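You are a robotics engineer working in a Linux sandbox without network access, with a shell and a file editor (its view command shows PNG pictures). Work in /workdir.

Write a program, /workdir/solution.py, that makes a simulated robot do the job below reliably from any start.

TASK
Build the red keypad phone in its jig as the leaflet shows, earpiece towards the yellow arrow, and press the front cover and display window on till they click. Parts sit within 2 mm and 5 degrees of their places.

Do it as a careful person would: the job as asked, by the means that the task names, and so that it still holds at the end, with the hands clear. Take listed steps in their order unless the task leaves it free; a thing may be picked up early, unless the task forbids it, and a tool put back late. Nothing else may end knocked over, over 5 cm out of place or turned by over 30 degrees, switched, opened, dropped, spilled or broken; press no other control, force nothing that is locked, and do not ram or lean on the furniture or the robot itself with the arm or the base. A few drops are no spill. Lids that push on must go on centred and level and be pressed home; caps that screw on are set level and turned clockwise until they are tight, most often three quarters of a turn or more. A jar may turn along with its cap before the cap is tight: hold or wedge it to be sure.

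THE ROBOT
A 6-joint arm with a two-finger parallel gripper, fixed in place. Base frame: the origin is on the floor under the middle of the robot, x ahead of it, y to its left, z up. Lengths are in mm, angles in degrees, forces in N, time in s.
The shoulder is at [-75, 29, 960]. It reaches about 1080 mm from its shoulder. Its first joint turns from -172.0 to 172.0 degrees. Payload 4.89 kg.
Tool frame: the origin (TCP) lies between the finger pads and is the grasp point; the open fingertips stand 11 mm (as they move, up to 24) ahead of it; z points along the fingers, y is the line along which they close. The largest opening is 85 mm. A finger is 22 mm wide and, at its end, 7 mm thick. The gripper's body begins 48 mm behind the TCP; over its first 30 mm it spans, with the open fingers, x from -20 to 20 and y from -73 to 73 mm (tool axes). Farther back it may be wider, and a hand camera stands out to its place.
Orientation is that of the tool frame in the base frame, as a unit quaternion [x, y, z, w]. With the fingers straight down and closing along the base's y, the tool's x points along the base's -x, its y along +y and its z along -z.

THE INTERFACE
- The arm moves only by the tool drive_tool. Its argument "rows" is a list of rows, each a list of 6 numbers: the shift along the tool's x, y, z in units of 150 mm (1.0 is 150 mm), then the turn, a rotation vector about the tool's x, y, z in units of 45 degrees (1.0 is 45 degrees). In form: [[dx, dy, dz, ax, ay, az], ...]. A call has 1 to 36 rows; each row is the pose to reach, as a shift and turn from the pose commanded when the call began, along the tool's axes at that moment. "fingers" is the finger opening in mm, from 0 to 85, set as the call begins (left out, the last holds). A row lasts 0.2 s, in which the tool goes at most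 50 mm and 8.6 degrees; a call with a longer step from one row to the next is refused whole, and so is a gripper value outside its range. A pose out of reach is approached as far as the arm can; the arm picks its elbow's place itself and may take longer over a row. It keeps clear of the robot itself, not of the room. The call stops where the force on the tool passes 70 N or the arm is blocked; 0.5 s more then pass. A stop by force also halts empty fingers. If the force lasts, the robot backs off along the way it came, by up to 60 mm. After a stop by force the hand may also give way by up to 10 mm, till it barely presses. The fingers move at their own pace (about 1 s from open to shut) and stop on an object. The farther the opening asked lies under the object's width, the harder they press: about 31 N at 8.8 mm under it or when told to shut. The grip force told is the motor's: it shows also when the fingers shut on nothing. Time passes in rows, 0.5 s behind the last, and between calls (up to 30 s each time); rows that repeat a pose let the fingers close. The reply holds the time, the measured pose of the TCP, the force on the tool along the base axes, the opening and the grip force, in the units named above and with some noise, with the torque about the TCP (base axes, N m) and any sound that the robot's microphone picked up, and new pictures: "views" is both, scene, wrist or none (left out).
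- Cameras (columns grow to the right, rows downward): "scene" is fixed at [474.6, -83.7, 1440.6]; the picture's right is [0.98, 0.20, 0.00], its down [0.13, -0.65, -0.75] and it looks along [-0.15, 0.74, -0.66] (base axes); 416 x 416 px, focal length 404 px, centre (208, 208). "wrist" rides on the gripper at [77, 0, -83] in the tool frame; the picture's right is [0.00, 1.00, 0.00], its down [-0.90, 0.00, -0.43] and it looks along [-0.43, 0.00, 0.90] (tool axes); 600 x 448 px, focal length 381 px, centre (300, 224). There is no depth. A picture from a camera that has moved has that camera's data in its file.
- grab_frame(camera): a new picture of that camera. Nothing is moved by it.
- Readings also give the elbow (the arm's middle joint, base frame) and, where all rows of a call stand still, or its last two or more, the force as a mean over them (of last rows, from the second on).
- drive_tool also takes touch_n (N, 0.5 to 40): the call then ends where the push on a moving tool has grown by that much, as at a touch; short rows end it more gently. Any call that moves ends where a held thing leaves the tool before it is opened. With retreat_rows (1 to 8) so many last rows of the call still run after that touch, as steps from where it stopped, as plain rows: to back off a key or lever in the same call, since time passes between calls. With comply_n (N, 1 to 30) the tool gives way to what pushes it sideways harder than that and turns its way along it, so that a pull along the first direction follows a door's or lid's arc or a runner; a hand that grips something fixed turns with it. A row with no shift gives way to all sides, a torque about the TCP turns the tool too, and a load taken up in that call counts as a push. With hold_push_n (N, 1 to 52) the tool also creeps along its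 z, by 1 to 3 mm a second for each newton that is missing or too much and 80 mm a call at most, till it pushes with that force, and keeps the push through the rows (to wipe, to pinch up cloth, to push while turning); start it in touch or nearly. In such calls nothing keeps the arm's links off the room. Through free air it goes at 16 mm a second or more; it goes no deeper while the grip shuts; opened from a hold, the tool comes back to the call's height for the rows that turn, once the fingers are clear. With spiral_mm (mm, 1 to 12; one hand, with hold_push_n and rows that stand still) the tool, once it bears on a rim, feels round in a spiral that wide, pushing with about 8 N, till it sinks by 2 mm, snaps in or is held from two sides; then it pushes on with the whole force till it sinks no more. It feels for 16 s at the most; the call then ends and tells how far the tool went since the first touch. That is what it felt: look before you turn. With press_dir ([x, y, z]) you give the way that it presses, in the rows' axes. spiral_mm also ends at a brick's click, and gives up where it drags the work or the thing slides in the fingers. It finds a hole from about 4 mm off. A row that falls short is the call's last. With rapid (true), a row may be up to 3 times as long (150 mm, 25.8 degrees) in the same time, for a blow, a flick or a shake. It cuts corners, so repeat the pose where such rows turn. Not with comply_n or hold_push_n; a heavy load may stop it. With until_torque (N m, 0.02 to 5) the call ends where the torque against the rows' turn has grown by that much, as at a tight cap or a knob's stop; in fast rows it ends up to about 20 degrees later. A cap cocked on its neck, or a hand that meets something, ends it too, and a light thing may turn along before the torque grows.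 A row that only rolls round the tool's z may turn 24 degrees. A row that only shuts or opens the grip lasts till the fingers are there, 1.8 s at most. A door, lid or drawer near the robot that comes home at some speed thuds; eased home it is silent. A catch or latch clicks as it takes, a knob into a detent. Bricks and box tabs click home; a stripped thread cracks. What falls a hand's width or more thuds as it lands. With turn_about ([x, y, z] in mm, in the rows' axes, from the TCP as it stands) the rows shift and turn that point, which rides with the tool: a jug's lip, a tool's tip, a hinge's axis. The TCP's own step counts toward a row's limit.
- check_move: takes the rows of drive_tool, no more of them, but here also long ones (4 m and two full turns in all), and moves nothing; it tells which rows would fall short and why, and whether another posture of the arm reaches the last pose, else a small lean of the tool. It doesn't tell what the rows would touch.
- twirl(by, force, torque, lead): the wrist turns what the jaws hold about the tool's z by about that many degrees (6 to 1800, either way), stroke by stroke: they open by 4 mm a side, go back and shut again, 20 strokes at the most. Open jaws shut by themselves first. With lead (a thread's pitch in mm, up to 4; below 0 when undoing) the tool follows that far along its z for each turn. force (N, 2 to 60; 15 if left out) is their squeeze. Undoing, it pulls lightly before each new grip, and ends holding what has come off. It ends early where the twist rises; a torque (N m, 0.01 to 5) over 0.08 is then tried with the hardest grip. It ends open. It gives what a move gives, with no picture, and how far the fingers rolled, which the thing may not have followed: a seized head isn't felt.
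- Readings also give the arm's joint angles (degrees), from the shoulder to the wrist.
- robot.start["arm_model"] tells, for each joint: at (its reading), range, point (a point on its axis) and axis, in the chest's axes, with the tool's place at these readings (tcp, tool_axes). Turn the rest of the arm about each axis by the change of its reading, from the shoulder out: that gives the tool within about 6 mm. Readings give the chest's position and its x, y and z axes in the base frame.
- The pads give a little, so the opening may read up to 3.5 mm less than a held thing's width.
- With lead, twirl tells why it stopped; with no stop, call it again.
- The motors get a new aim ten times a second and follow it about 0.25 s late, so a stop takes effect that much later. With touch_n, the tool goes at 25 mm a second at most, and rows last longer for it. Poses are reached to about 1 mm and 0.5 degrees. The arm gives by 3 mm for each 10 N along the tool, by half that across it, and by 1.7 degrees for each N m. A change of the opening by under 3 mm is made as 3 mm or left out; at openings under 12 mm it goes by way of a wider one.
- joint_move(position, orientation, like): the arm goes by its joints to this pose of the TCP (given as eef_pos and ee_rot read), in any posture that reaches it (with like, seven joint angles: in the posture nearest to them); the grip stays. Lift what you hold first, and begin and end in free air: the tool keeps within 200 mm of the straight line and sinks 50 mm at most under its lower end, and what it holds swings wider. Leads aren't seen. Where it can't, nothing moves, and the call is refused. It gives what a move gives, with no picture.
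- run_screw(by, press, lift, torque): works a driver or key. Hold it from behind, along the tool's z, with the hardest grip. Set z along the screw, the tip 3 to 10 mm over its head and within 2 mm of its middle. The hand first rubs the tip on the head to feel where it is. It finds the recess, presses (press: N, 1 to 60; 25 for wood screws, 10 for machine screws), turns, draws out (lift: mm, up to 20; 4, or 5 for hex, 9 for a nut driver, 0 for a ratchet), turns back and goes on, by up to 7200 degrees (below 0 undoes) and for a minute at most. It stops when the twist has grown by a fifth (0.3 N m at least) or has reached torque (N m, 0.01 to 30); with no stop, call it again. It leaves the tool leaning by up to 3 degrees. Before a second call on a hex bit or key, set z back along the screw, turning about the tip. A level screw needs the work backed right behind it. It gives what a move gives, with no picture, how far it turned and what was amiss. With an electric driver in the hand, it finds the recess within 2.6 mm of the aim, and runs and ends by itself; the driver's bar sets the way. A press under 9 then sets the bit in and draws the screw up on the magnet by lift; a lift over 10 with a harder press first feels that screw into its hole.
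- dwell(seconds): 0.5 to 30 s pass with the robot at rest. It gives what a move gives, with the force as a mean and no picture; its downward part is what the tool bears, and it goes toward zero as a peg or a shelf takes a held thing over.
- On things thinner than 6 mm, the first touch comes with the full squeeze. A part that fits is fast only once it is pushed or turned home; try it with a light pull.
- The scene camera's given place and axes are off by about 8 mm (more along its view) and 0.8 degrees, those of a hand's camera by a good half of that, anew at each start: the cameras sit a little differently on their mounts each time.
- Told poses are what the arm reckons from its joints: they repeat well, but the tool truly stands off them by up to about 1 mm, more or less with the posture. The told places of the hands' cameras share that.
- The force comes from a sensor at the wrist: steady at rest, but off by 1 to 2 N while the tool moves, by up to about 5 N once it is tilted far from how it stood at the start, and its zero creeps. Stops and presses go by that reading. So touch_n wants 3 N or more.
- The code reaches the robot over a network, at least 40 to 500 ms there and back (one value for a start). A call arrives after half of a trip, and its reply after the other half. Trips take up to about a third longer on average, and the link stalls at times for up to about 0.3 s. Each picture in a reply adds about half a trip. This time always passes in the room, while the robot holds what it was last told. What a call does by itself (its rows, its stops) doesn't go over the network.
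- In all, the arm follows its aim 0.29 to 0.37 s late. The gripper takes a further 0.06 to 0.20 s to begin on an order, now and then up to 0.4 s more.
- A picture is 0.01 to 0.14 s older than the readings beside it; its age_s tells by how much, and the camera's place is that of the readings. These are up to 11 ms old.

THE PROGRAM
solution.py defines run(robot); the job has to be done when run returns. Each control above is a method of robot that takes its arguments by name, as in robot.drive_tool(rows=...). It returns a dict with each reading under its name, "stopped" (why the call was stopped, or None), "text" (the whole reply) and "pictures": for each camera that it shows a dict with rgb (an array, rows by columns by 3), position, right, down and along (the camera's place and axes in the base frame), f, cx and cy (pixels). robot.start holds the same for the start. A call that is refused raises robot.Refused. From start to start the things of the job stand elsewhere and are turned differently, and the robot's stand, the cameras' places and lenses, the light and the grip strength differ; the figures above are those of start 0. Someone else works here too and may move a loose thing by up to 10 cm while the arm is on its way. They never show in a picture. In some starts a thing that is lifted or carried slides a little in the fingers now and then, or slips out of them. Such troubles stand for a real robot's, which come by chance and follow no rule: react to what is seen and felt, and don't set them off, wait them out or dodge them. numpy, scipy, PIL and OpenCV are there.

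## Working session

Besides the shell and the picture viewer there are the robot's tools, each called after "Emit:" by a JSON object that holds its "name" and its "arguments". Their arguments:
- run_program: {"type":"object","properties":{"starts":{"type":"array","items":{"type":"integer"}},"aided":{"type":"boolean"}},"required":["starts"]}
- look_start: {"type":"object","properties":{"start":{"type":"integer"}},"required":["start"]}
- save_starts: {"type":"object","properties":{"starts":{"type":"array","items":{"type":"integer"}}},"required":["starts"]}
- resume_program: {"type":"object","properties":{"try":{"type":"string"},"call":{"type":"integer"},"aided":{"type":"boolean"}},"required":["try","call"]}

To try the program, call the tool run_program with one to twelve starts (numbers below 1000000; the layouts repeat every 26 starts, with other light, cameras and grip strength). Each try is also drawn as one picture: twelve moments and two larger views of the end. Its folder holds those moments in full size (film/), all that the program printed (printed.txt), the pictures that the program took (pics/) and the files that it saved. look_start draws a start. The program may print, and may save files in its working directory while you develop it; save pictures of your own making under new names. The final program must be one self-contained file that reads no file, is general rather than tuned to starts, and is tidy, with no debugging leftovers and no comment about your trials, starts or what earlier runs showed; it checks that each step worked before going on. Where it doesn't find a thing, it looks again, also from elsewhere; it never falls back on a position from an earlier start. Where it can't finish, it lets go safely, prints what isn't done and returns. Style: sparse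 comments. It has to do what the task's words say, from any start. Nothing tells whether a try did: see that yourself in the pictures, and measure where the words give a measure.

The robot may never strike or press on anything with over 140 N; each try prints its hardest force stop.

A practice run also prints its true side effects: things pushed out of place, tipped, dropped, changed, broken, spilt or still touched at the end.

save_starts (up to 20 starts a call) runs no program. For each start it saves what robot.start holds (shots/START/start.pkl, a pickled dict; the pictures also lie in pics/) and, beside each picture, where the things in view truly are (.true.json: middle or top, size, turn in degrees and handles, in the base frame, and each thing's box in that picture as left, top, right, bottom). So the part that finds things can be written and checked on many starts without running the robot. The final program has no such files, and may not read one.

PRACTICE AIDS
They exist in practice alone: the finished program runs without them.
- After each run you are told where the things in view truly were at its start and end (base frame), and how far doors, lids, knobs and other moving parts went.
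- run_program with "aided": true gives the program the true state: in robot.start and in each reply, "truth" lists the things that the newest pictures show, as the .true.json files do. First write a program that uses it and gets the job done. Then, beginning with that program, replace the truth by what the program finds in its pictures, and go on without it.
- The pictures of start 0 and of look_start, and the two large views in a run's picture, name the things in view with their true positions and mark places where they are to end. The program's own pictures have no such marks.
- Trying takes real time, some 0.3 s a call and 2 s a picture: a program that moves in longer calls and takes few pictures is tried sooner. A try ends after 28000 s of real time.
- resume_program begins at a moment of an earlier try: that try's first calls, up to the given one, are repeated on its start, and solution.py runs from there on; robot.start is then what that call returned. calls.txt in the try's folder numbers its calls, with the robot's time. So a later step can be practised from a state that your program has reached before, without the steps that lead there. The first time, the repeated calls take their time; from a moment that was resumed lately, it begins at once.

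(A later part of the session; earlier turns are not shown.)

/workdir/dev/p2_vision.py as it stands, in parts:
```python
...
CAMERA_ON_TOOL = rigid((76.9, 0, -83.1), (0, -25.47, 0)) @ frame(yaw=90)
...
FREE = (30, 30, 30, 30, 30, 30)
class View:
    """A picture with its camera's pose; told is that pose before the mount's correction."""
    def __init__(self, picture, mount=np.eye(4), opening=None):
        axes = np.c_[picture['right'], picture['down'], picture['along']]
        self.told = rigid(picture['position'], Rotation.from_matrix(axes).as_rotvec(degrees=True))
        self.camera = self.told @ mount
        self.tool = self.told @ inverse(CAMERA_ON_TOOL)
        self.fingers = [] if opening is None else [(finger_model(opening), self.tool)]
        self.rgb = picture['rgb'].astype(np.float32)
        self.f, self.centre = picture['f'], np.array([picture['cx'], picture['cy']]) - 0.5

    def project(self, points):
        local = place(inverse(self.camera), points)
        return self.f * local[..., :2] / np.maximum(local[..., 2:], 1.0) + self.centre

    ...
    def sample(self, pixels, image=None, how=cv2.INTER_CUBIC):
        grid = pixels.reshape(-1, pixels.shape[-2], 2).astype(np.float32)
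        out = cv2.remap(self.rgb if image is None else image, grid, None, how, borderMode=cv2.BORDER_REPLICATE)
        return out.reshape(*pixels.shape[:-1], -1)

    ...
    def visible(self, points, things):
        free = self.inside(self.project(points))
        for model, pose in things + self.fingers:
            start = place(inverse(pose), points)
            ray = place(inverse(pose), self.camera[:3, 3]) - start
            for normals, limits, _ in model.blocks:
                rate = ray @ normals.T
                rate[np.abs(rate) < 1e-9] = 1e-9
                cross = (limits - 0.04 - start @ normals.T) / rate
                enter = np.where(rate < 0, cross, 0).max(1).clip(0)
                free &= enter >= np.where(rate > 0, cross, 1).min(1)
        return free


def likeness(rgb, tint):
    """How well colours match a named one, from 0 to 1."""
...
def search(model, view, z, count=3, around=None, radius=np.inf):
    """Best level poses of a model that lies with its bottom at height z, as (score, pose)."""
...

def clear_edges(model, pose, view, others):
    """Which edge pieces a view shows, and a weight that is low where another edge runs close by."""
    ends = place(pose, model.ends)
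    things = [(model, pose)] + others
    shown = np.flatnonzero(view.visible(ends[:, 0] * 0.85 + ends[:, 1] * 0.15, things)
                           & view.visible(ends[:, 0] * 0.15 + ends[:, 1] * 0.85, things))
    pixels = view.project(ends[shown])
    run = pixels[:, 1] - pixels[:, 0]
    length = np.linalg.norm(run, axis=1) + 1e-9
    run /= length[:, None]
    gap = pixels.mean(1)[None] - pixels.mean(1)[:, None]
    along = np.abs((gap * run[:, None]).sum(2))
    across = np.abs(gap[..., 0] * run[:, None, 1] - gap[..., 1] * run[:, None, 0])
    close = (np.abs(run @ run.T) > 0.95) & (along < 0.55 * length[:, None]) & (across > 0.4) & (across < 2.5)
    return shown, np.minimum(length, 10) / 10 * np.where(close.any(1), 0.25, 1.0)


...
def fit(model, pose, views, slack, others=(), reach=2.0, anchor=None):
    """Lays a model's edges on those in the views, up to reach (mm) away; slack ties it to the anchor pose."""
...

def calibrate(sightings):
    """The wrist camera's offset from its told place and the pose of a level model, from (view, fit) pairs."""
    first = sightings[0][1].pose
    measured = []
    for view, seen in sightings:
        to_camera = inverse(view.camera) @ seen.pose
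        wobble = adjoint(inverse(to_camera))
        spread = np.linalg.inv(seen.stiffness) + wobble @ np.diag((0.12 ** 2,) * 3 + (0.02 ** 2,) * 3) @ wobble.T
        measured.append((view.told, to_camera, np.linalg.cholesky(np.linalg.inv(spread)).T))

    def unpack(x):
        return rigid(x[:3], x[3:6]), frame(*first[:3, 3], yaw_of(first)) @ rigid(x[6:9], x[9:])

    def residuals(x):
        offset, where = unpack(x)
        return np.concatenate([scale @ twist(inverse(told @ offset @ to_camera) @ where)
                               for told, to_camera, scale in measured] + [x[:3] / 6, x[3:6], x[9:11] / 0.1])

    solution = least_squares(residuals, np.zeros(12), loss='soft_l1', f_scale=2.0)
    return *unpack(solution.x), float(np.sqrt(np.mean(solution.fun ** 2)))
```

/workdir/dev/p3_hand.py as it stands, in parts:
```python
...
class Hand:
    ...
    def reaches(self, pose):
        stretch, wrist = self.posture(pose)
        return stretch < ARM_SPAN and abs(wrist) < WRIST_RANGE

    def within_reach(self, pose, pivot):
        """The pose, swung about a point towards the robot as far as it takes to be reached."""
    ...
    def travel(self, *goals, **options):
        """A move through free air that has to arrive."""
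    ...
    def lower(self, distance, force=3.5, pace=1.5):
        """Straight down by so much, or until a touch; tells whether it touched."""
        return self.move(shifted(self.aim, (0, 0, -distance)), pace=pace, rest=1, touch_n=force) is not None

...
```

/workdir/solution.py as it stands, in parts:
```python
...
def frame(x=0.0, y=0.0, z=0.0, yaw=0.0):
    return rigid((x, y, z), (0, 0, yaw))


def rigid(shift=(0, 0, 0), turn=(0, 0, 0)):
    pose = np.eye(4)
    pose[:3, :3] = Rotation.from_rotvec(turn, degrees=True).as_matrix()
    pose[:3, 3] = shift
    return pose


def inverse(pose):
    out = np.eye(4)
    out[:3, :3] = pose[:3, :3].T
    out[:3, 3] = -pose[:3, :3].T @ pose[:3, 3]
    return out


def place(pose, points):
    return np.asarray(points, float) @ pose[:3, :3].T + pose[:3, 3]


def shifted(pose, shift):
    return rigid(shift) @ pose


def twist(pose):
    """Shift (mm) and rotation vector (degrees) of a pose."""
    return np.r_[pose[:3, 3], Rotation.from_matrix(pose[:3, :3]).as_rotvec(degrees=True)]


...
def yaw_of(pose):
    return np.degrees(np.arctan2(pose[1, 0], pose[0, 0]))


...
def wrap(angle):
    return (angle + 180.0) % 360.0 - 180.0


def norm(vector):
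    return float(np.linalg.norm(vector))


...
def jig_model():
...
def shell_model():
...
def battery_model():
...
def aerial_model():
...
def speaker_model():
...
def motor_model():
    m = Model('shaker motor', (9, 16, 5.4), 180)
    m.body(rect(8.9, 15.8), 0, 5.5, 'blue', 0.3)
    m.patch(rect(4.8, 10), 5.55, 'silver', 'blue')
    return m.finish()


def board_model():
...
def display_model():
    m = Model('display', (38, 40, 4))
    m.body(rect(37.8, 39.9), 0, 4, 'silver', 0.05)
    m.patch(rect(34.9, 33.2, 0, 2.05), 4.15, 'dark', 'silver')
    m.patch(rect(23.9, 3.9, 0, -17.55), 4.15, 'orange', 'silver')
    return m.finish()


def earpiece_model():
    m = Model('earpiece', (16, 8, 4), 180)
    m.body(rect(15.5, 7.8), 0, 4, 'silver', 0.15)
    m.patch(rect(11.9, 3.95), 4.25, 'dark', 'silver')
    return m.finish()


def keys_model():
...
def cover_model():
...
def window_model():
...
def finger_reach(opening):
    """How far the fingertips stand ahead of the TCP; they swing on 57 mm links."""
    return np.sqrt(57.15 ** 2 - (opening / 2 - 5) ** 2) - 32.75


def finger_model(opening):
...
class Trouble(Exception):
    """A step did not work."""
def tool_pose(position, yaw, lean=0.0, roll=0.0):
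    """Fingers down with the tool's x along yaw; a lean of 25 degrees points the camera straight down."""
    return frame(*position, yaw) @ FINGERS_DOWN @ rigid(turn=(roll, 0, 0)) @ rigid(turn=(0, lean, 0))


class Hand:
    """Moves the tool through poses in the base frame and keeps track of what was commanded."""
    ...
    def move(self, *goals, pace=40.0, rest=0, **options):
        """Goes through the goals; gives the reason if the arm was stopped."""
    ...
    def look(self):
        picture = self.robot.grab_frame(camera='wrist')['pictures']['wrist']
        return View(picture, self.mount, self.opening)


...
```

```bash
cd /workdir; python - <<'EOF'
s=open('dev/p2_vision.py').read()
s=s.replace("""        self.fingers = [] if opening is None else [(finger_model(opening), self.tool)]
""","""        self.fingers = [] if opening is None else [finger_model(opening)]
""")
s=s.replace("for model, pose in things + self.fingers:","for model, pose in things + [(fingers, self.tool) for fingers in self.fingers]:")
s=s.replace("def calibrate(sightings):\n    \"\"\"The wrist camera's offset from its told place and the pose of a level model, from (view, fit) pairs.\"\"\"",
"def calibrate(sightings, height):\n    \"\"\"The wrist camera's offset from its told place and the pose of a level model at a known height.\"\"\"")
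s=s.replace("+ [x[:3] / 6, x[3:6], x[9:11] / 0.1])","\n                              + [x[:3] / 6, x[3:6], x[9:11] / 0.1, [(where[2, 3] - height) / 0.1]])")
s=s.replace("in measured] \n","in measured]\n")
s=s.replace("""def clear_edges(""","""def seek(model, view, heights, **where):
    found = [hit for z in heights for hit in search(model, view, z, 1, **where)]
    return max(found, key=lambda hit: hit[0], default=(0.0, None))


def clear_edges(""")
open('dev/p2_vision.py','w').write(s)
EOF
cat > dev/p4_job.py <<'EOF'
# --------------------------------------------------------------------- job

JIG, SHELL, BOARD, COVER, WINDOW = jig_model(), shell_model(), board_model(), cover_model(), window_model()
TABLE, TRAY, STAND = -12.0, -7.0, 0.0

# onto, seat: the thing that takes the part, and where on it.  turn, aside, tip: the tool's yaw on the
# part, its offset, and the fingertips' height over the part's bottom.  span: the width gripped.
# hover, release: the part's height over its seat when it is lined up, and the lowest that it is taken to.
Step = namedtuple('Step', 'model onto seat turn aside tip span hover release')
STEPS = [
    Step(SHELL, JIG, (0, 0, 0), -90, (0, 0), 2.8, 54, 7.5, -1.5),
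    Step(battery_model(), SHELL, (0, -14, 2), 0, (0, 0), 2.7, 52, 7, -1.5),
    Step(aerial_model(), SHELL, (5, -51, 2), 0, (0, 0), 3.5, 11, 7, 0),
    Step(speaker_model(), SHELL, (-9, 29, 2), 180, (1, 0), 3.5, 20, 6, 2.2),
    Step(motor_model(), SHELL, (14, 29, 2), 180, (-2.5, 0), 3.2, 16, 6, -1.5),
    Step(BOARD, SHELL, (0, 0, 8), -90, (0, 0), -0.7, 48, 7, -1.5),
    Step(display_model(), BOARD, (0, 23.5, 1.5), -90, (0, 0), 1.8, 38, 5.5, -1.5),
    Step(earpiece_model(), BOARD, (2.1, 52.4, 1.5), -90, (0, 3.8), 1.9, 16, 6, -1.5),
    Step(keys_model(), BOARD, (0, -23.5, 1.5), -90, (0, 0), 3.2, 38.4, 5.5, -1.5),
    Step(COVER, SHELL, (0, 0, 8), -90, (0, 0), 3.5, 54, 8, -1.5),
    Step(WINDOW, COVER, (0, 23.5, 7), -90, (0, 0), 1.0, 40, 5, -1.5),
]


def middle(model, pose):
    return place(pose, (0, 0, model.size[2] / 2))


def level(pose, z=None):
    return frame(*pose[:2, 3], pose[2, 3] if z is None else z, yaw_of(pose))


def nearest_alike(model, pose, yaw):
    """Of the poses in which a symmetric part looks the same, the one nearest to a yaw."""
    turn = wrap(yaw - yaw_of(pose))
    return pose @ frame(yaw=round(turn / model.period) * model.period if model.period else turn)


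def grasp(turn, aside, tip, span, lean=0.0):
    """The tool's pose on a part; a leaning finger grips with its lowest corner."""
    corner = np.sign(lean) * 11
    pad = np.sign(lean) * np.clip(abs(lean) - 4, 0, 8)
    tool = tool_pose((*aside, 0), turn, lean) @ rigid((-pad, 0, -finger_reach(span - 1)))
    low = min(place(tool, (x, 0, finger_reach(span - 1)))[2] for x in (corner, -corner))
    return shifted(tool, (0, 0, tip - low))


class Job:
    def __init__(self, robot):
        self.robot = robot
        self.hand = Hand(robot)
        self.jig = None
        self.built = {}
        self.survey = []

    # ---- looking

    def aim_at(self, point, yaw, distance, lean=0.0, roll=0.0, aside=0.0):
        tool = tool_pose((0, 0, 0), yaw, lean, roll)
        tool = shifted(tool, point - place(tool @ CAMERA_ON_TOOL, (aside, 0, distance)))
        return self.hand.within_reach(tool, point)

    def go(self, goal, **options):
        """Travels to a pose, over everything that lies on the table."""
        start = self.hand.aim
        goals = [goal]
        if self.jig is not None and norm(goal[:2, 3] - start[:2, 3]) > 25:
            top = self.jig[2, 3] + 58
            goals = [shifted(p, (0, 0, top - p[2, 3])) for p in (start, goal) if p[2, 3] < top - 1] + goals
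        self.hand.travel(*goals, **options)

    def look_at(self, *where, **how):
        self.go(self.aim_at(*where, **how), rest=1, fingers=85)
        return self.hand.look()

    def facing(self, point):
        """The tool's yaw that puts the camera on the robot's side of a point."""
        x, y = (self.hand.base - point)[:2]
        return np.degrees(np.arctan2(y, x))

    def find_jig(self):
        view = View(self.robot.start['pictures']['scene'])
        score, pose = seek(JIG, view, range(640, 881, 40))
        log('scene', score, ps(pose))  #D
        view = self.look_at(pose[:3, 3], self.facing(pose[:3, 3]), 330)
        score, pose = seek(JIG, view, pose[2, 3] + np.arange(-48, 49, 12), around=pose[:3, 3], radius=90)
        seen = fit(JIG, pose, [view], FREE, reach=5)
        log('jig', score, fs(seen))  #D
        ways = [seen.pose, seen.pose @ frame(yaw=180)]
        yellow = [likeness(view.sample(view.project(place(p, (0, 76, 1.5)))[None, None]), 'yellow').item()
                  for p in ways]
        log('arrow', yellow)  #D
        self.jig = level(ways[int(np.argmax(yellow))])
        self.measure_jig(view)

    def measure_jig(self, far):
        """Feels the jig's height and looks at it from all sides, which also tells how the camera sits."""
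        hand, centre = self.hand, self.jig[:3, 3]
        yaw = self.facing(centre)
        views = [far, self.look_at(centre, yaw, 170)]
        seen = fit(JIG, self.jig, views[1:], FREE, reach=9)
        self.jig = level(seen.pose)
        centre = self.jig[:3, 3]
        self.go(tool_pose(centre + (0, 0, finger_reach(20) + 12), yaw_of(self.jig) - 90), fingers=20, rest=3)
        if not hand.lower(24):
            raise Trouble('the jig is not where it was seen')
        height = hand.pose[2, 3] - finger_reach(hand.opening)
        hand.travel(shifted(hand.aim, (0, 0, 30)))
        for turn, lean, roll in ((-80, 0, 0), (-80, 22, 0), (0, 10, -20), (0, -18, 0), (0, 10, 20),
                                 (80, 22, 0), (80, 0, 0)):
            views.append(self.look_at(centre, yaw + turn, 185, lean, roll))
        sightings = [(view, fit(JIG, self.jig, [view], FREE, reach=9)) for view in views]
        for _, f in sightings: log('  ', fs(f))  #D
        hand.mount, self.jig, error = calibrate([s for s in sightings if s[1].support > 0.45], height)
        log('mount', twist(hand.mount), ps(self.jig), error, 'touch', height)  #D
        log('free', ps(calibrate(sightings, height + 100)[1]))  #D

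    def things(self, but=None):
        return [(JIG, self.jig)] + [(m, p) for m, p in self.built.items() if m is not but]

    def registered(self, view, others=()):
        """The view, moved so that the jig shows just where it is known to be."""
        seen = fit(JIG, self.jig, [view], (1.5, 1.5, 0.3, 0.05, 0.05, 0.2), self.things()[1:] + list(others), 1.5)
        log('    reg', twist(inverse(self.jig) @ seen.pose), '%.2f' % seen.support)  #D
        if seen.support > 0.35:
            view.camera, view.tool = (self.jig @ inverse(seen.pose) @ p for p in (view.camera, view.tool))
        return view

    def look_round(self):
        spots = [place(self.jig, (x, y, TRAY)) for x, y in ((-240, -60), (0, -150), (230, -60))]
        self.survey = [self.look_at(spot, self.facing(spot), 300) for spot in spots]

    def heights(self, model):
        usual = (TABLE, TRAY) if model in (SHELL, COVER) else (STAND,)
        return [self.jig[2, 3] + z for z in usual]

    def guesses(self, model):
        if not self.survey:
            self.look_round()
        found = [hit for view in self.survey for z in self.heights(model) for hit in search(model, view, z, 2)]
        found.sort(key=lambda hit: -hit[0])
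        log('  hits', [(round(s, 2), place(inverse(self.jig), p[:3, 3]).round().tolist()) for s, p in found[:5]])  #D
        tried = []
        for score, pose in found:
            if score > 0.25 and all(norm(pose[:2, 3] - p[:2, 3]) > 15 for p in tried):
                tried.append(pose)
                yield pose

    def two_views(self, model, pose, yaw):
        distance = 160 + 0.3 * model.size.max()
        return [self.look_at(middle(model, pose), yaw, distance, aside=side) for side in (-42, 42)]

    def inspect(self, step, guess):
        model = step.model
        guess = nearest_alike(model, guess, yaw_of(self.jig))
        yaw = yaw_of(guess) + step.turn
        if abs(wrap(yaw - self.facing(guess[:3, 3]))) > 100:
            yaw += 180
        views = self.two_views(model, guess, yaw)
        best = None
        for z in sorted(self.jig[2, 3] + np.array([TABLE, TRAY, STAND]), key=lambda z: abs(z - guess[2, 3])):
            _, pose = seek(model, views[0], [z], around=guess[:3, 3], radius=30)
            seen = fit(model, pose, views, (30, 30, 4, 4, 4, 30), reach=3 + model.size.max() / 30)
            log('  inspect', fs(seen))  #D
            if best is None or seen.support * seen.colour > best.support * best.colour:
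                best = seen
            if best.support > 0.55 and best.colour > 0.6:
                break
        if best.support > 0.4 and best.colour > 0.45:
            return nearest_alike(model, best.pose, yaw_of(self.jig))
        return None

    def locate(self, step, guess=None):
        pose = None if guess is None else self.inspect(step, guess)
        if pose is None:
            for guess in self.guesses(step.model):
                pose = self.inspect(step, guess)
                if pose is not None:
                    break
        if pose is None:
            raise Trouble('the %s was not found' % step.model.name)
        return pose

    # ---- taking

    def can_take(self, pose, grip):
        return all(self.hand.reaches(shifted(pose @ grip, (0, 0, z))) for z in (0, 25))

    def direct_grasp(self, step, pose):
        for lean in (0, -2, 2, -4, 4):
            for back in (0, 12, 24) if step.model.size[1] > 100 else (0,):
                grip = grasp(step.turn, np.add(step.aside, (0, -back)), step.tip - 0.1 * abs(lean), step.span, lean)
                if self.can_take(pose, grip):
                    return grip
        return None

    def take(self, model, pose, grip, span):
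        """Grips and lifts a part; gives its pose in the tool's frame."""
        hand = self.hand
        self.go(shifted(pose @ grip, (0, 0, 14)), fingers=span + 11, rest=2)
        seen = fit(model, pose, [hand.look()], (3, 3, 0.15, 0.3, 0.3, 2), reach=2.5)
        log('  before', fs(seen))  #D
        pose = seen.pose
        hand.travel(shifted(pose @ grip, (0, 0, 8)))
        if hand.lower(8, pace=2.5):
            log('  touched early', hand.pose[2, 3] - (pose @ grip)[2, 3])  #D
        hand.grip(span - 6)
        log('  grip', hand.opening, hand.reading['grip_force'], twist(inverse(pose @ grip) @ hand.pose))  #D
        if hand.opening < span - 4.5:
            raise Trouble('the %s was missed' % model.name)
        view = hand.look()
        seen = fit(model, pose, [view], (1, 2, 0.15, 0.5, 0.5, 2), reach=2)
        log('  gripped', fs(seen), twist(inverse(view.tool) @ seen.pose @ grip))  #D
        hand.travel(shifted(hand.aim, (0, 0, 8)), pace=4)
        return inverse(view.tool) @ seen.pose

    def carry(self, held, goal):
        """Brings the held part to a pose, over everything that lies on the table."""
        hand = self.hand
        top = self.jig[2, 3] + 28
        ends = (hand.aim @ held, goal)
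        way = [hand.within_reach(shifted(p, (0, 0, max(0, top - p[2, 3]))) @ inverse(held), p[:3, 3]) for p in ends]
        hand.travel(*way, goal @ inverse(held), pace=30, rest=1)

    def let_go(self, span):
        self.hand.grip(span + 4)
        self.hand.travel(shifted(self.hand.aim, (0, 0, 16)), pace=6)

    def bring_closer(self, step, pose):
        """Moves a part that cannot be taken as it has to be held to a free spot before the jig."""
        model = step.model
        for lean in sorted(range(-36, 37, 2), key=abs):
            for turn in (-90, 90, 0, 180):
                span = step.span if (turn - step.turn) % 180 == 0 else model.size[int(turn % 180 == 0)]
                grip = grasp(turn, (0, 0), 1.0, span, lean)
                if span < 60 and self.can_take(pose, grip):
                    break
            else:
                continue
            break
        else:
            raise Trouble('the %s is out of reach' % model.name)
        log('  staging', turn, lean)  #D
        spot = self.jig @ frame(0, -150, TABLE, 0 if turn != 90 else 90)
        held = self.take(model, pose, grip, span)
        self.carry(held, shifted(spot, (0, 0, 12)))
        self.hand.lower(16)
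        self.let_go(span)
        return spot

    # ---- putting in

    def seat_of(self, step):
        base = self.jig if step.onto is JIG else self.built[step.onto]
        return base @ frame(*step.seat)

    def line_up(self, step, held, goal, tolerance, looks):
        hand = self.hand
        for _ in range(looks):
            view = hand.look()
            view = self.registered(view, [(step.model, view.tool @ held)])
            seen = fit(step.model, view.tool @ held, [view], (1.5, 1, 0.2, 0.7, 1, 2), self.things(), 2)
            pose = nearest_alike(step.model, seen.pose, yaw_of(goal))
            log('  held', twist(inverse(view.tool @ held) @ pose), 's%.2f c%.2f v%.2f' % seen[1:4], 'off', twist(inverse(goal) @ pose))  #D
            held = inverse(view.tool) @ pose
            error = twist(inverse(goal) @ pose)
            if norm(error[:2]) < tolerance and np.radians(abs(error[5])) * step.model.size.max() / 2 < tolerance:
                break
            hand.move(goal @ inverse(pose) @ hand.aim, pace=5, rest=1)
        return held

    def put_in(self, step, held):
        hand, seat = self.hand, self.seat_of(step)
        high, low = shifted(seat, (0, 0, step.hover + 7)), shifted(seat, (0, 0, step.hover))
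        self.carry(held, high)
        held = self.line_up(step, held, low, 0, 1)
        held = self.line_up(step, held, low, 0.35, 4)
        touched = hand.lower((hand.pose @ held)[2, 3] - seat[2, 3] - step.release, pace=1)
        log('  down', touched, twist(inverse(seat) @ hand.pose @ held), hand.reading['ft_force'], sounds(hand))  #D
        hand.look()  #D
        self.let_go(step.span)

    def check(self, step):
        model, seat = step.model, self.seat_of(step)
        views = [self.registered(view, [(model, seat)]) for view in self.two_views(model, seat, yaw_of(self.jig) - 90)]
        for base in (SHELL, BOARD, COVER):
            if base in self.built and base is step.onto:
                old = self.built[base]
                seen = fit(base, old, views, (0.5, 0.5, 0.05, 0.02, 0.02, 0.4), self.things(base) + [(model, seat)], 1)
                log('  base', twist(inverse(old) @ seen.pose), 's%.2f' % seen.support)  #D
                self.built[base] = seen.pose
        seat = self.seat_of(step)
        seen = fit(model, seat, views, (3, 3, 3, 6, 6, 6), self.things(model), 3)
        log('  CHECK', twist(inverse(seat) @ seen.pose), 's%.2f c%.2f v%.2f' % seen[1:4])  #D
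        self.built[model] = level(seen.pose, seat[2, 3])

    def press(self, step, opening, y):
        hand, seat = self.hand, self.seat_of(step)
        top = place(seat, (0, y, step.model.size[2] + finger_reach(opening)))
        self.go(tool_pose(top + (0, 0, 9), yaw_of(seat) - 90), fingers=opening, rest=3)
        hand.lower(12)
        log('  press from', hand.pose[2, 3] - top[2])  #D
        for k in range(8):
            hand.move(shifted(hand.aim, (0, 0, -2)), pace=1, rest=2)
            log('  press', hand.pose[2, 3] - top[2], hand.reading['ft_force'], sounds(hand))  #D
            if hand.reading['ft_force'][2] > 32 or 'click' in hand.reading['text']:
                break
        hand.travel(tool_pose(top + (0, 0, 15), yaw_of(seat) - 90), pace=6)

    def fit_part(self, step):
        log('==', step.model.name)  #D
        pose = self.locate(step)
        grip = self.direct_grasp(step, pose)
        if grip is None:
            pose = self.locate(step, self.bring_closer(step, pose))
            grip = self.direct_grasp(step, pose)
        self.put_in(step, self.take(step.model, pose, grip, step.span))
        self.check(step)
        if step.model is COVER:
            self.press(step, 42, 0)
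            self.check(step)
        if step.model is WINDOW:
            self.press(step, 26, 0)
            self.check(step)


def run(robot):
    job = Job(robot)
    job.find_jig()
    for step in STEPS:
        job.fit_part(step)
EOF
cat > dev/dbg.py <<'EOF'
import pickle as _pk, time as _time
np.set_printoptions(precision=2, suppress=True, linewidth=220)
def ps(p): return '[%7.2f %7.2f %7.2f | %5.2f %5.2f %7.2f]'%(*p[:3,3],np.degrees(np.arcsin(p[2,1])),-np.degrees(np.arcsin(p[2,0])),yaw_of(p))
def fs(f): return ps(f.pose)+' s%.2f c%.2f v%.2f'%f[1:4]
_N=[0,0]
def log(*a): print('c%d p%d'%tuple(_N),*[('%.2f'%x if isinstance(x,float) else x) for x in a])
def sounds(h): return [l for l in h.reading['text'].split('\n') if not l.startswith(('time_s','eef_pos','ee_rot','ft_force','torque','width','grip_force','joint','elbow','chest','mean force'))]
class _Count:
    def __init__(s,r): s._r=r; s.start=r.start; s.Refused=r.Refused
    def __getattr__(s,k):
        f=getattr(s._r,k)
        def g(**a):
            out=f(**a);_N[0]+=1
            if out.get('pictures'): _N[1]+=1; _W.append(out['width'])
            t=[l for l in out['text'].split('\n') if 'sound' in l.lower() or 'heard' in l.lower()]
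            if t: log('   SOUND',t)
            return out
        return g
_W=[]
_run=run
def run(robot):
    t=_time.process_time()
    try: _run(_Count(robot))
    finally:
        log('cpu',_time.process_time()-t); _pk.dump(_W,open('widths.pkl','wb'))
EOF
cat > dev/build.sh <<'EOF'
#!/bin/bash
# dev/build.sh [final]
cd /workdir
if [ "$1" = final ]; then cat dev/p[1-9]_*.py | grep -v '  #D$' > solution.py; else cat dev/p[1-9]_*.py dev/dbg.py > solution.py; fi
python -m pyflakes solution.py 2>/dev/null; python -c "import ast;ast.parse(open('solution.py').read())"; wc -l solution.py
EOF
chmod +x dev/build.sh; dev/build.sh; grep -n "def calibrate" -A24 dev/p2_vision.py
```

```text
1049 solution.py
222:def calibrate(sightings, height):
223-    """The wrist camera's offset from its told place and the pose of a level model at a known height."""
224-    first = sightings[0][1].pose
225-    measured = []
226-    for view, seen in sightings:
227-        to_camera = inverse(view.camera) @ seen.pose
228-        wobble = adjoint(inverse(to_camera))
229-        spread = np.linalg.inv(seen.stiffness) + wobble @ np.diag((0.12 ** 2,) * 3 + (0.02 ** 2,) * 3) @ wobble.T
230-        measured.append((view.told, to_camera, np.linalg.cholesky(np.linalg.inv(spread)).T))
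231-
232-    def unpack(x):
233-        return rigid(x[:3], x[3:6]), frame(*first[:3, 3], yaw_of(first)) @ rigid(x[6:9], x[9:])
234-
235-    def residuals(x):
236-        offset, where = unpack(x)
237-        return np.concatenate([scale @ twist(inverse(told @ offset @ to_camera) @ where)
238-                               for told, to_camera, scale in measured]
239-                              + [x[:3] / 6, x[3:6], x[9:11] / 0.1, [(where[2, 3] - height) / 0.1]])
240-
241-    solution = least_squares(residuals, np.zeros(12), loss='soft_l1', f_scale=2.0)
242-    return *unpack(solution.x), float(np.sqrt(np.mean(solution.fun ** 2)))
243-
244-
```

Emit:
{"name": "run_program", "arguments": {"starts": [0]}}

```text
start 0: the program crashed; ended at 21 s after 2 calls; force stops 0; side effects: none; picture: runs/007_start0/film.png
truly, at the start (base frame, mm): red back shell middle [310.0, 631.0, 751.0], turned 174.0 degrees; small white battery middle [214.0, 782.0, 755.0], turned -42.0 degrees; round loudspeaker middle [634.0, 424.0, 755.0], turned -47.0 degrees; orange aerial block middle [164.0, 727.0, 755.0], turned -42.0 degrees; blue shaker motor middle [598.0, 390.0, 755.0], turned -47.0 degrees; long green circuit board middle [241.0, 703.0, 754.0], turned -42.0 degrees; small display middle [559.0, 447.0, 754.0], turned -47.0 degrees; silver earpiece middle [140.0, 701.0, 754.0], turned -42.0 degrees; rubber key mat middle [619.0, 503.0, 756.0], turned -47.0 degrees; red front cover middle [534.0, 532.0, 749.0], turned -47.0 degrees; display window middle [681.0, 462.0, 754.0], turned -47.0 degrees; left phone parts board middle [247.0, 699.0, 746.0], turned -42.0 degrees
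truly, at the end (base frame, mm): red back shell middle [310.0, 631.0, 751.0], turned 174.0 degrees; small white battery middle [214.0, 782.0, 755.0], turned -42.0 degrees; round loudspeaker middle [634.0, 424.0, 755.0], turned -47.0 degrees; orange aerial block middle [164.0, 727.0, 755.0], turned -42.0 degrees; blue shaker motor middle [598.0, 390.0, 755.0], turned -47.0 degrees; long green circuit board middle [241.0, 703.0, 754.0], turned -42.0 degrees; small display middle [559.0, 447.0, 754.0], turned -47.0 degrees; rubber key mat middle [619.0, 503.0, 756.0], turned -47.0 degrees; red front cover middle [534.0, 532.0, 749.0], turned -47.0 degrees; display window middle [681.0, 462.0, 754.0], turned -47.0 degrees; left phone parts board middle [247.0, 699.0, 746.0], turned -42.0 degrees; keypad phone leaflet middle [622.0, 815.0, 873.0], turned -49.0 degrees; right phone parts board middle [587.0, 482.0, 746.0], turned -47.0 degrees; blue pump cap middle [212.0, 916.0, 753.0], turned -45.0 degrees; green swab tube middle [151.0, 889.0, 777.0], turned -45.0 degrees; white spray pump middle [173.0, 956.0, 758.0], turned -45.0 degrees
c0 p0 scene 0.65 [ 457.25  691.91  720.00 |  0.00 -0.00  -44.09]
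c2 p1 cpu 17.17
Traceback (most recent call last):
  File "solution.py", line 1047, in run
    try: _run(_Count(robot))
         ~~~~^^^^^^^^^^^^^^^
  File "solution.py", line 1022, in run
    job.find_jig()
    ~~~~~~~~~~~~^^
  File "solution.py", line 778, in find_jig
    view = self.look_at(pose[:3, 3], self.facing(pose[:3, 3]), 330)
  File "solution.py", line 767, in look_at
    return self.hand.look()
           ~~~~~~~~~~~~~~^^
  File "solution.py", line 690, in look
    picture = self.robot.grab_frame(camera='wrist')['pictures']['wrist']
              ~~~~~~~~~~~~~~~~~~~~~^^^^^^^^^^^^^^^^
  File "solution.py", line 1038, in g
    if out.get('pictures'): _N[1]+=1; _W.append(out['width'])
                                                ~~~^^^^^^^^^
KeyError: 'width'
```

```bash
cd /workdir; python - <<'EOF'
s=open('dev/dbg.py').read()
s=s.replace("if out.get('pictures'): _N[1]+=1; _W.append(out['width'])","s.w=out.get('width',s.w)\n            if out.get('pictures'): _N[1]+=1; _W.append(s.w)").replace("s.Refused=r.Refused","s.Refused=r.Refused; s.w=85")
open('dev/dbg.py','w').write(s)
EOF
dev/build.sh
```

```text
1050 solution.py
```

Emit:
{"name": "run_program", "arguments": {"starts": [0]}}

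```text
start 0: the program crashed; ended at 391 s after 190 calls; force stops 0; side effects: kp display is still touched; picture: runs/008_start0/film.png
truly, at the start (base frame, mm): red back shell middle [310.0, 631.0, 751.0], turned 174.0 degrees; small white battery middle [214.0, 782.0, 755.0], turned -42.0 degrees; round loudspeaker middle [634.0, 424.0, 755.0], turned -47.0 degrees; orange aerial block middle [164.0, 727.0, 755.0], turned -42.0 degrees; blue shaker motor middle [598.0, 390.0, 755.0], turned -47.0 degrees; long green circuit board middle [241.0, 703.0, 754.0], turned -42.0 degrees; small display middle [559.0, 447.0, 754.0], turned -47.0 degrees; silver earpiece middle [140.0, 701.0, 754.0], turned -42.0 degrees; rubber key mat middle [619.0, 503.0, 756.0], turned -47.0 degrees; red front cover middle [534.0, 532.0, 749.0], turned -47.0 degrees; display window middle [681.0, 462.0, 754.0], turned -47.0 degrees; left phone parts board middle [247.0, 699.0, 746.0], turned -42.0 degrees
truly, at the end (base frame, mm): small display middle [556.0, 450.0, 759.0], turned -45.0 degrees; rubber key mat middle [619.0, 503.0, 756.0], turned -47.0 degrees; red front cover middle [534.0, 532.0, 749.0], turned -47.0 degrees; display window middle [681.0, 462.0, 754.0], turned -47.0 degrees; right phone parts board middle [587.0, 482.0, 746.0], turned -47.0 degrees; keypad phone leaflet middle [622.0, 815.0, 873.0], turned -49.0 degrees; left phone parts board middle [247.0, 699.0, 746.0], turned -42.0 degrees
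t [ 240.98  703.25  750.78 | -0.03 -0.03  -42.66] s0.65 c0.76 v0.99
c164 p65   before [ 240.77  703.22  750.91 | -0.10  0.02  -42.66] s0.67 c0.71 v0.99
c167 p65   grip 48.00 18.30 [-0.16 -0.53 -0.07  0.21 -0.26  0.05]
c168 p66   gripped [ 241.12  702.88  750.80 | -0.14 -0.24  -42.79] s0.66 c0.66 v0.95 [ 0.26 -0.02  0.07  0.06  0.36  0.09]
c171 p67     reg [-0.21 -0.03  0.01  0.05  0.01  0.01] 0.68
c171 p67   held [-0.01 -0.02  0.02 -0.03 -0.08  0.  ] s0.66 c0.62 v0.95 off [ 0.36  0.88  6.93  0.39 -0.07 -0.02]
c173 p68     reg [ 0.18 -0.43 -0.11  0.06  0.01  0.  ] 0.68
c173 p68   held [ 0.01  0.02 -0.03  0.03 -0.05 -0.  ] s0.64 c0.64 v0.95 off [-0.04 -0.25  0.27 -0.29 -0.27 -0.  ]
c174 p68   stop: stopped in row 11: the force on the tool changed by as much  [ 465.60  664.80  780.00 | -0.04  0.11 -134.97] [0.0, 0.2, 0.4]
c174 p68   down True [-0.2  -0.15  0.44 -0.22 -0.23  0.04] [0.0, 0.2, 0.4] ["stopped in row 11: the force on the tool changed by as much as was asked; the commanded pose now lies on the row's line, as far along as the tool got"]
c181 p71     reg [-0.15 -0.59  0.01  0.03  0.02  0.02] 0.74
c181 p71     reg [ 0.22  0.04  0.13  0.05 -0.01  0.  ] 0.74
c181 p71   base [-0.01  0.34  0.01 -0.01 -0.   -0.07] s0.64
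c181 p71   CHECK [-0.11 -0.31  0.32  0.35 -0.16  0.  ] s0.69 c0.73 v0.99
c181 p71 == display
c181 p71   hits [(0.54, [220.0, -87.0, 0.0]), (0.43, [221.0, -10.0, 0.0]), (0.34, [220.0, -89.0, 0.0]), (0.25, [141.0, -72.0, 0.0]), (0.23, [-20.0, -58.0, -0.0])]
c185 p73   inspect [ 557.97  446.52  751.37 | -0.20  0.22  -46.96] s0.73 c0.65 v1.00
c187 p74   before [ 558.08  446.48  751.22 | -0.22  0.16  -47.01] s0.76 c0.53 v1.00
c190 p74   grip 32.30 0.40 [-0.43  0.02 -0.1   0.2  -0.32 -0.19]
c190 p74 cpu 92.77
Traceback (most recent call last):
  File "solution.py", line 1048, in run
    try: _run(_Count(robot))
         ~~~~^^^^^^^^^^^^^^^
  File "solution.py", line 1024, in run
    job.fit_part(step)
    ~~~~~~~~~~~~^^^^^^
  File "solution.py", line 1010, in fit_part
    self.put_in(step, self.take(step.model, pose, grip, step.span))
                      ~~~~~~~~~^^^^^^^^^^^^^^^^^^^^^^^^^^^^^^^^^^^
  File "solution.py", line 903, in take
    raise Trouble('the %s was missed' % model.name)
<run_path>.Trouble: the display was missed
```

```bash
cd /workdir; cut -c1-200 runs/008_start0/printed.txt; ls runs/008_start0/pics | head -8; cat runs/008_start0/pics/$(ls runs/008_start0/pics | grep json | head -3 | tail -1)
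```

```text
c0 p0 scene 0.65 [ 457.25  691.91  720.00 |  0.00 -0.00  -44.09]
c2 p1 jig 0.78 [ 469.45  668.30  749.15 |  0.50  0.54  -45.36] s0.77 c0.93 v0.79
c2 p1 arrow [0.9785268902778625, 0.01390388235449791]
c6 p2   stop: stopped in row 11: the force on the tool changed by as much  [ 470.00  667.60  775.20 | -0.17 -0.19 -135.23] [0.1, 0.3, 0.4]
c21 p9    [ 469.45  668.30  749.15 |  0.51  0.54  -45.36] s0.77 c0.93 v0.79
c21 p9    [ 470.12  667.75  749.32 |  0.13  0.55  -45.34] s0.75 c0.96 v0.75
c21 p9    [ 469.95  661.49  749.30 |  0.44 -0.01  -45.30] s0.74 c0.97 v0.83
c21 p9    [ 469.20  661.73  747.89 |  0.23  0.01  -45.49] s0.77 c0.97 v0.83
c21 p9    [ 469.04  668.01  748.41 | -0.12  0.22  -45.45] s0.75 c0.94 v0.83
c21 p9    [ 469.91  668.03  750.78 |  0.27  0.58  -45.26] s0.72 c0.97 v0.77
c21 p9    [ 470.20  667.16  749.25 |  0.06  0.51  -45.36] s0.77 c0.98 v0.81
c21 p9    [ 464.43  668.27  747.63 | -0.46  0.25  -45.47] s0.78 c0.96 v0.71
c21 p9    [ 463.72  668.95  749.42 | -0.56  0.29  -45.30] s0.72 c0.91 v0.75
c21 p9 mount [ 2.35 -2.78 -3.41  0.24 -0.26 -0.29] [ 466.16  664.57  750.95 | -0.03  0.05  -45.21] 0.80 touch 751.00
c21 p9 free [ 466.16  664.55  751.75 | -0.02  0.05  -45.22]
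c21 p9 == back shell
c27 p12   hits [(0.56, [-83.0, -136.0, -7.0]), (0.56, [-85.0, -136.0, -12.0]), (0.38, [-89.0, -134.0, -12.0]), (0.37, [-89.0, -135.0, -7.0]), (0.33, [-101.0, -114.0, -12.0])]
c31 p14   inspect [ 310.02  630.60  743.76 |  0.03 -0.12  173.51] s0.61 c0.80 v0.99
c34 p15   before [ 309.60  630.41  743.89 |  0.12 -0.15  173.51] s0.66 c0.83 v0.99
c37 p15   grip 53.90 18.00 [ 0.42  0.59  0.39  0.08 -0.14 -0.16]
c38 p16   gripped [ 309.96  630.40  743.96 |  0.11 -0.08  173.51] s0.62 c0.79 v0.95 [-0.07 -0.12 -0.37 -0.17  0.1   0.15]
c42 p17     reg [ 0.11 -0.05 -0.12  0.05  0.01 -0.02] 0.71
c42 p17   held [-0.04 -0.01  0.07  0.01 -0.07  0.  ] s0.62 c0.64 v0.95 off [ 0.2   0.43  7.05 -0.09 -0.19  0.07]
c44 p18     reg [ 0.   -0.23  0.01  0.06  0.01 -0.02] 0.69
c44 p18   held [ 0.   -0.01  0.   -0.06  0.03 -0.  ] s0.62 c0.64 v0.95 off [ 0.17  0.47  0.14 -0.14 -0.16  0.06]
c46 p19     reg [ 0.15 -0.15 -0.15  0.06  0.   -0.04] 0.67
c46 p19   held [ 0.   -0.01  0.   -0.    0.02 -0.  ] s0.62 c0.64 v0.95 off [-0.48 -0.32  0.17  0.12  0.27  0.06]
c48 p20     reg [-0.01 -0.15 -0.    0.06  0.01 -0.03] 0.67
c48 p20   held [-0.   -0.   -0.01  0.01 -0.02  0.  ] s0.61 c0.62 v0.95 off [0.08 0.52 0.1  0.12 0.25 0.07]
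c50 p21     reg [-0.12 -0.21 -0.06  0.06  0.   -0.05] 0.65
c50 p21   held [-0.   -0.01  0.02 -0.03 -0.04 -0.  ] s0.62 c0.61 v0.95 off [ 0.55 -0.91 -0.77 -0.17 -0.2   0.06]
c52 p21   stop: stopped in row 9: the force on the tool changed by as much a [ 465.70  664.20  776.00 | -0.19  0.17 -135.33] [0.4, 0.4, 0.2]
c52 p21   down True [ 0.03 -0.54  2.52  0.02 -0.16 -0.28] [0.4, 0.4, 0.2] ["stopped in row 9: the force on the tool changed by as much as was asked; the commanded pose now lies on the row's line, as f
c59 p24     reg [-0.04 -0.48  0.09  0.03  0.02  0.03] 0.74
c59 p24     reg [ 0.04 -0.02  0.08  0.05 -0.02  0.02] 0.73
c59 p24   CHECK [ 0.03 -0.16 -0.13 -0.2  -0.03 -0.23] s0.68 c0.73 v0.99
c59 p24 == battery
c59 p24   hits [(0.91, [-261.0, -96.0, -0.0]), (0.62, [-189.0, -150.0, -0.0]), (0.61, [-178.0, -162.0, -0.0]), (0.55, [-254.0, -106.0, -0.0]), (0.36, [219.0, -94.0, 0.0])]
c63 p26   inspect [ 213.62  782.02  750.32 | -0.24  0.35  -42.71] s0.61 c0.94 v1.00
c65 p27   before [ 213.97  781.85  750.30 | -0.24  0.30  -42.66] s0.77 c0.92 v1.00
c68 p27   grip 51.90 17.80 [-0.05 -0.32  0.59  0.26  0.05 -0.1 ]
c69 p28   gripped [ 214.14  782.23  750.31 | -0.04  0.36  -43.11] s0.78 c0.85 v0.78 [-0.01 -0.01 -0.47 -0.05 -0.12  0.49]
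c72 p29     reg [ 0.08 -0.17  0.08 -0.03  0.    0.01] 0.66
c72 p29   held [ 0.09 -0.02  0.05 -0.01  0.04  0.01] s0.76 c0.76 v0.78 off [ 0.36  0.28  7.17 -0.06 -0.09  0.05]
c74 p30     reg [ 0.09 -0.04  0.11 -0.04  0.02  0.01] 0.64
c74 p30   held [-0.02 -0.02  0.08  0.19  0.24 -0.05] s0.77 c0.78 v0.80 off [ 0.23  0.2   0.14  0.14  0.15 -0.  ]
c75 p30   stop: stopped in row 11: the force on the tool changed by as much  [ 456.50  654.70  776.40 |  0.02 -0.26  -44.92] [0.2, 0.1, 0.8]
c75 p30   down True [ 0.33  0.28  0.77  0.12  0.14 -0.02] [0.2, 0.1, 0.8] ["stopped in row 11: the force on the tool changed by as much as was asked; the commanded pose now lies on the row's line, as 
c82 p33     reg [-0.05 -0.31 -0.02  0.03  0.02  0.02] 0.70
c82 p33     reg [ 0.15  0.09  0.07  0.06 -0.02 -0.01] 0.71
c82 p33   base [ 0.1   0.03 -0.09 -0.03  0.    0.22] s0.64
c82 p33   CHECK [ 0.33  0.5   0.23  0.6  -0.44  0.07] s0.75 c0.95 v1.00
c82 p33 == aerial block
c82 p33   hits [(0.63, [-258.0, -171.0, -0.0]), (0.44, [-263.0, -172.0, -0.0]), (0.26, [-247.0, -170.0, -0.0]), (0.17, [-254.0, -171.0, -0.0]), (0.12, [358.0, 19.0, 0.0])]
c86 p35   inspect [ 162.90  726.68  750.80 |  2.03 -0.30  137.25] s0.50 c0.76 v1.00
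c86 p35   inspect [ 162.90  726.69  750.79 |  1.98 -0.32  137.26] s0.50 c0.76 v1.00
c86 p35   inspect [ 162.88  727.80  748.26 |  1.40 -0.45  137.27] s0.42 c0.67 v1.00
c88 p36   before [ 163.15  726.40  750.78 | -1.94  0.25  -42.54] s0.66 c0.64 v1.00
c91 p36   grip 10.80 17.10 [ 0.5   0.35  0.57 -0.02  0.28 -0.08]
c92 p37   gripped [ 163.10  725.95  750.81 | -1.84  0.36  -42.64] s0.57 c0.10 v0.76 [-0.38  0.09 -0.61  0.24 -0.34  0.09]
c95 p38     reg [ 0.2  -0.12 -0.08 -0.02  0.    0.06] 0.64
c95 p38   held [-0.01  0.02  0.07  0.14  0.42  0.04] s0.60 c0.17 v0.76 off [0.57 0.38 7.18 0.16 0.25 0.02]
c97 p39     reg [ 0.07 -0.01 -0.02 -0.01  0.01  0.08] 0.63
c97 p39   held [ 0.06  0.01  0.05  0.18 -0.1  -0.05] s0.60 c0.21 v0.76 off [-0.2   0.6   0.01  0.03 -0.28 -0.07]
c99 p40     reg [ 0.19 -0.07 -0.1  -0.02  0.01  0.07] 0.63
c99 p40   held [ 0.04  0.02  0.05  0.16 -0.06  0.1 ] s0.60 c0.21 v0.76 off [-0.01 -0.09  0.24  0.31  0.26  0.05]
c100 p40   stop: stopped in row 7: the force on the tool changed by as much a [ 434.00  624.50  783.10 |  0.49 -0.33  -45.03] [0.3, -0.5, 1.4]
c100 p40   down True [ 0.35 -0.09  3.1   0.27  0.28  0.17] [0.3, -0.5, 1.4] ["stopped in row 7: the force on the tool changed by as much as was asked; the commanded pose now lies on the row's line, as
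c107 p43     reg [ 0.2  -0.39 -0.2   0.03  0.01  0.01] 0.71
c107 p43     reg [ 0.09 -0.11  0.14  0.08 -0.02 -0.08] 0.68
c107 p43   base [-0.19 -0.08 -0.02 -0.   -0.   -0.04] s0.64
c107 p43   CHECK [0.01 0.56 0.08 4.97 0.11 0.5 ] s0.75 c0.57 v1.00
c107 p43 == loudspeaker
c107 p43   hits [(0.94, [288.0, -50.0, 0.0]), (0.51, [-19.0, 64.0, 0.0]), (0.49, [22.0, 63.0, 0.0]), (0.41, [233.0, -18.0, 0.0]), (0.37, [-257.0, -209.0, -0.0])]
c108 p43   resync [-0.65  1.23 -0.89  0.11 -0.04 -0.03]
c112 p45   inspect [ 633.62  424.32  750.94 | -1.10  0.31   -0.00] s0.73 c0.97 v1.00
c114 p46   before [ 633.71  424.17  750.95 | -0.97 -0.56  -45.20] s0.76 c0.93 v1.00
c117 p46   grip 19.60 17.50 [ 0.12 -0.09  0.48  0.05  0.02 -0.13]
c118 p47   gripped [ 633.65  423.76  750.99 | -0.79 -0.65  -45.20] s0.69 c0.75 v1.00 [-0.16 -0.26 -0.37 -0.26 -0.12  0.02]
c121 p48     reg [-0.35  0.01  0.23 -0.01 -0.02  0.09] 0.63
c121 p48   held [ 0.02  0.02  0.06  0.1  -0.56  0.09] s0.68 c0.72 v1.00 off [ 0.1  -0.62  6.2   0.2  -0.69  0.  ]
c123 p49     reg [-0.09 -0.12  0.3  -0.   -0.02  0.06] 0.62
c123 p49   held [-0.03  0.02  0.07  0.06 -0.2  -0.03] s0.66 c0.76 v1.00 off [ 0.14  0.06 -0.16  0.04 -0.16 -0.  ]
c124 p49   down False [-0.32 -0.16  2.18  0.04 -0.19  0.11] [-0.2, -0.2, 0.1] []
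c127 p50   resync [ 0.32 -0.76  1.39 -0.07 -0.11 -0.06]
c132 p52     reg [-0.31 -0.25  0.11 -0.02 -0.01 -0.06] 0.73
c132 p52     reg [-0.3   0.46 -0.18 -0.02 -0.01 -0.  ] 0.72
c132 p52   base [ 0.13 -0.24 -0.01 -0.01  0.01 -0.04] s0.64
c132 p52   CHECK [-0.31  0.06  0.11 -0.36  0.07 -0.  ] s0.83 c0.99 v1.00
c132 p52 == shaker motor
c132 p52   hits [(0.54, [287.0, -100.0, 0.0]), (0.29, [221.0, -20.0, 0.0]), (0.29, [-270.0, -99.0, -0.0]), (0.28, [-257.0, -93.0, -0.0]), (0.28, [-168.0, -133.0, -0.0])]
c136 p54   inspect [ 597.30  389.98  750.52 | -0.35  0.68  133.18] s0.69 c0.74 v1.00
c138 p55   before [ 597.15  389.96  750.51 |  0.35 -0.69  -46.88] s0.69 c0.83 v1.00
c141 p55   grip 16.10 20.30 [ 0.35  0.34 -0.48  0.03 -0.05  0.05]
c142 p56   gripped [ 597.27  389.63  750.50 |  0.37 -0.73  -47.74] s0.56 c0.57 v0.84 [-0.44 -0.19  0.68 -0.12 -0.01  0.78]
c145 p57     reg [-0.09 -0.01  0.2  -0.01 -0.03  0.05] 0.66
c145 p57   held [-0.13 -0.05 -0.01 -0.12 -0.03  1.  ] s0.57 c0.37 v0.88 off [-0.15  0.21  7.35 -0.11 -0.02  1.2 ]
c147 p58     reg [-0.12 -0.28  0.24 -0.   -0.02  0.04] 0.63
c147 p58   held [ 0.27  0.02 -0.01  0.05 -0.84 -0.95] s0.56 c0.41 v0.88 off [ 1.05 -0.54  0.09 -0.08 -0.86 -1.14]
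c149 p59     reg [ 0.01 -0.17  0.07 -0.01 -0.02  0.03] 0.63
c149 p59   held [ 0.06 -0.01 -0.01 -0.04 -0.7   0.09] s0.59 c0.31 v0.88 off [-0.21  0.1   0.   -0.28 -0.88 -0.04]
c150 p59   stop: stopped in row 10: the force on the tool changed by as much  [ 494.70  677.30  781.30 | -0.30 -0.74  135.33] [-0.5, -0.2, -0.3]
c150 p59   down True [-0.25  0.35  0.21 -0.26 -0.86 -0.02] [-0.5, -0.2, -0.3] ["stopped in row 10: the force on the tool changed by as much as was asked; the commanded pose now lies on the row's line,
c154 p60   resync [-0.17 -0.05 -0.11  0.19  0.45  0.13]
c158 p62     reg [-0.24 -0.03 -0.22 -0.01  0.01 -0.03] 0.74
c158 p62     reg [-0.13  0.26  0.07 -0.02  0.    0.02] 0.73
c158 p62   base [-0.37 -0.    0.03 -0.   -0.01  0.18] s0.62
c158 p62   CHECK [ 0.08  0.38 -0.07  0.05 -2.77 -0.5 ] s0.74 c0.79 v1.00
c158 p62 == circuit board
c158 p62   hits [(0.69, [-187.0, -131.0, -0.0]), (0.46, [-186.0, -130.0, -0.0]), (0.44, [-185.0, -179.0, -0.0]), (0.32, [-182.0, -177.0, -0.0]), (0.19, [-2.0, -48.0, -0.0])]
c162 p64   inspect [ 240.98  703.25  750.78 | -0.03 -0.03  -42.66] s0.65 c0.76 v0.99
c164 p65   before [ 240.77  703.22  750.91 | -0.10  0.02  -42.66] s0.67 c0.71 v0.99
c167 p65   grip 48.00 18.30 [-0.16 -0.53 -0.07  0.21 -0.26  0.05]
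c168 p66   gripped [ 241.12  702.88  750.80 | -0.14 -0.24  -42.79] s0.66 c0.66 v0.95 [ 0.26 -0.02  0.07  0.06  0.36  0.09]
c171 p67     reg [-0.21 -0.03  0.01  0.05  0.01  0.01] 0.68
c171 p67   held [-0.01 -0.02  0.02 -0.03 -0.08  0.  ] s0.66 c0.62 v0.95 off [ 0.36  0.88  6.93  0.39 -0.07 -0.02]
c173 p68     reg [ 0.18 -0.43 -0.11  0.06  0.01  0.  ] 0.68
c173 p68   held [ 0.01  0.02 -0.03  0.03 -0.05 -0.  ] s0.64 c0.64 v0.95 off [-0.04 -0.25  0.27 -0.29 -0.27 -0.  ]
c174 p68   stop: stopped in row 11: the force on the tool changed by as much  [ 465.60  664.80  780.00 | -0.04  0.11 -134.97] [0.0, 0.2, 0.4]
c174 p68   down True [-0.2  -0.15  0.44 -0.22 -0.23  0.04] [0.0, 0.2, 0.4] ["stopped in row 11: the force on the tool changed by as much as was asked; the commanded pose now lies on the row's line, as
c181 p71     reg [-0.15 -0.59  0.01  0.03  0.02  0.02] 0.74
c181 p71     reg [ 0.22  0.04  0.13  0.05 -0.01  0.  ] 0.74
c181 p71   base [-0.01  0.34  0.01 -0.01 -0.   -0.07] s0.64
c181 p71   CHECK [-0.11 -0.31  0.32  0.35 -0.16  0.  ] s0.69 c0.73 v0.99
c181 p71 == display
c181 p71   hits [(0.54, [220.0, -87.0, 0.0]), (0.43, [221.0, -10.0, 0.0]), (0.34, [220.0, -89.0, 0.0]), (0.25, [141.0, -72.0, 0.0]), (0.23, [-20.0, -58.0, -0.0])]
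c185 p73   inspect [ 557.97  446.52  751.37 | -0.20  0.22  -46.96] s0.73 c0.65 v1.00
c187 p74   before [ 558.08  446.48  751.22 | -0.22  0.16  -47.01] s0.76 c0.53 v1.00
c190 p74   grip 32.30 0.40 [-0.43  0.02 -0.1   0.2  -0.32 -0.19]
c190 p74 cpu 92.77
Traceback (most recent call last):
  File "solution.py", line 1048, in run
    try: _run(_Count(robot))
         ~~~~^^^^^^^^^^^^^^^
  File "solution.py", line 1024, in run
    job.fit_part(step)
    ~~~~~~~~~~~~^^^^^^
  File "solution.py", line 1010, in fit_part
    self.put_in(step, self.take(step.model, pose, grip, step.span))
                      ~~~~~~~~~^^^^^^^^^^^^^^^^^^^^^^^^^^^^^^^^^^^
  File "solution.py", line 903, in take
    raise Trouble('the %s was missed' % model.name)
<run_path>.Trouble: the display was missed
000_scene.json
000_scene.png
000_wrist.json
000_wrist.png
003_wrist.json
003_wrist.png
005_wrist.json
005_wrist.png
{"position": [386.9, 568.7, 1017.6], "right": [-0.8657, 0.5005, -0.0008], "down": [0.4511, 0.7809, 0.4322], "along": [0.2169, 0.3738, -0.9018], "f": 380.9, "cx": 300.0, "cy": 224.0, "age_s": 0.034}
```

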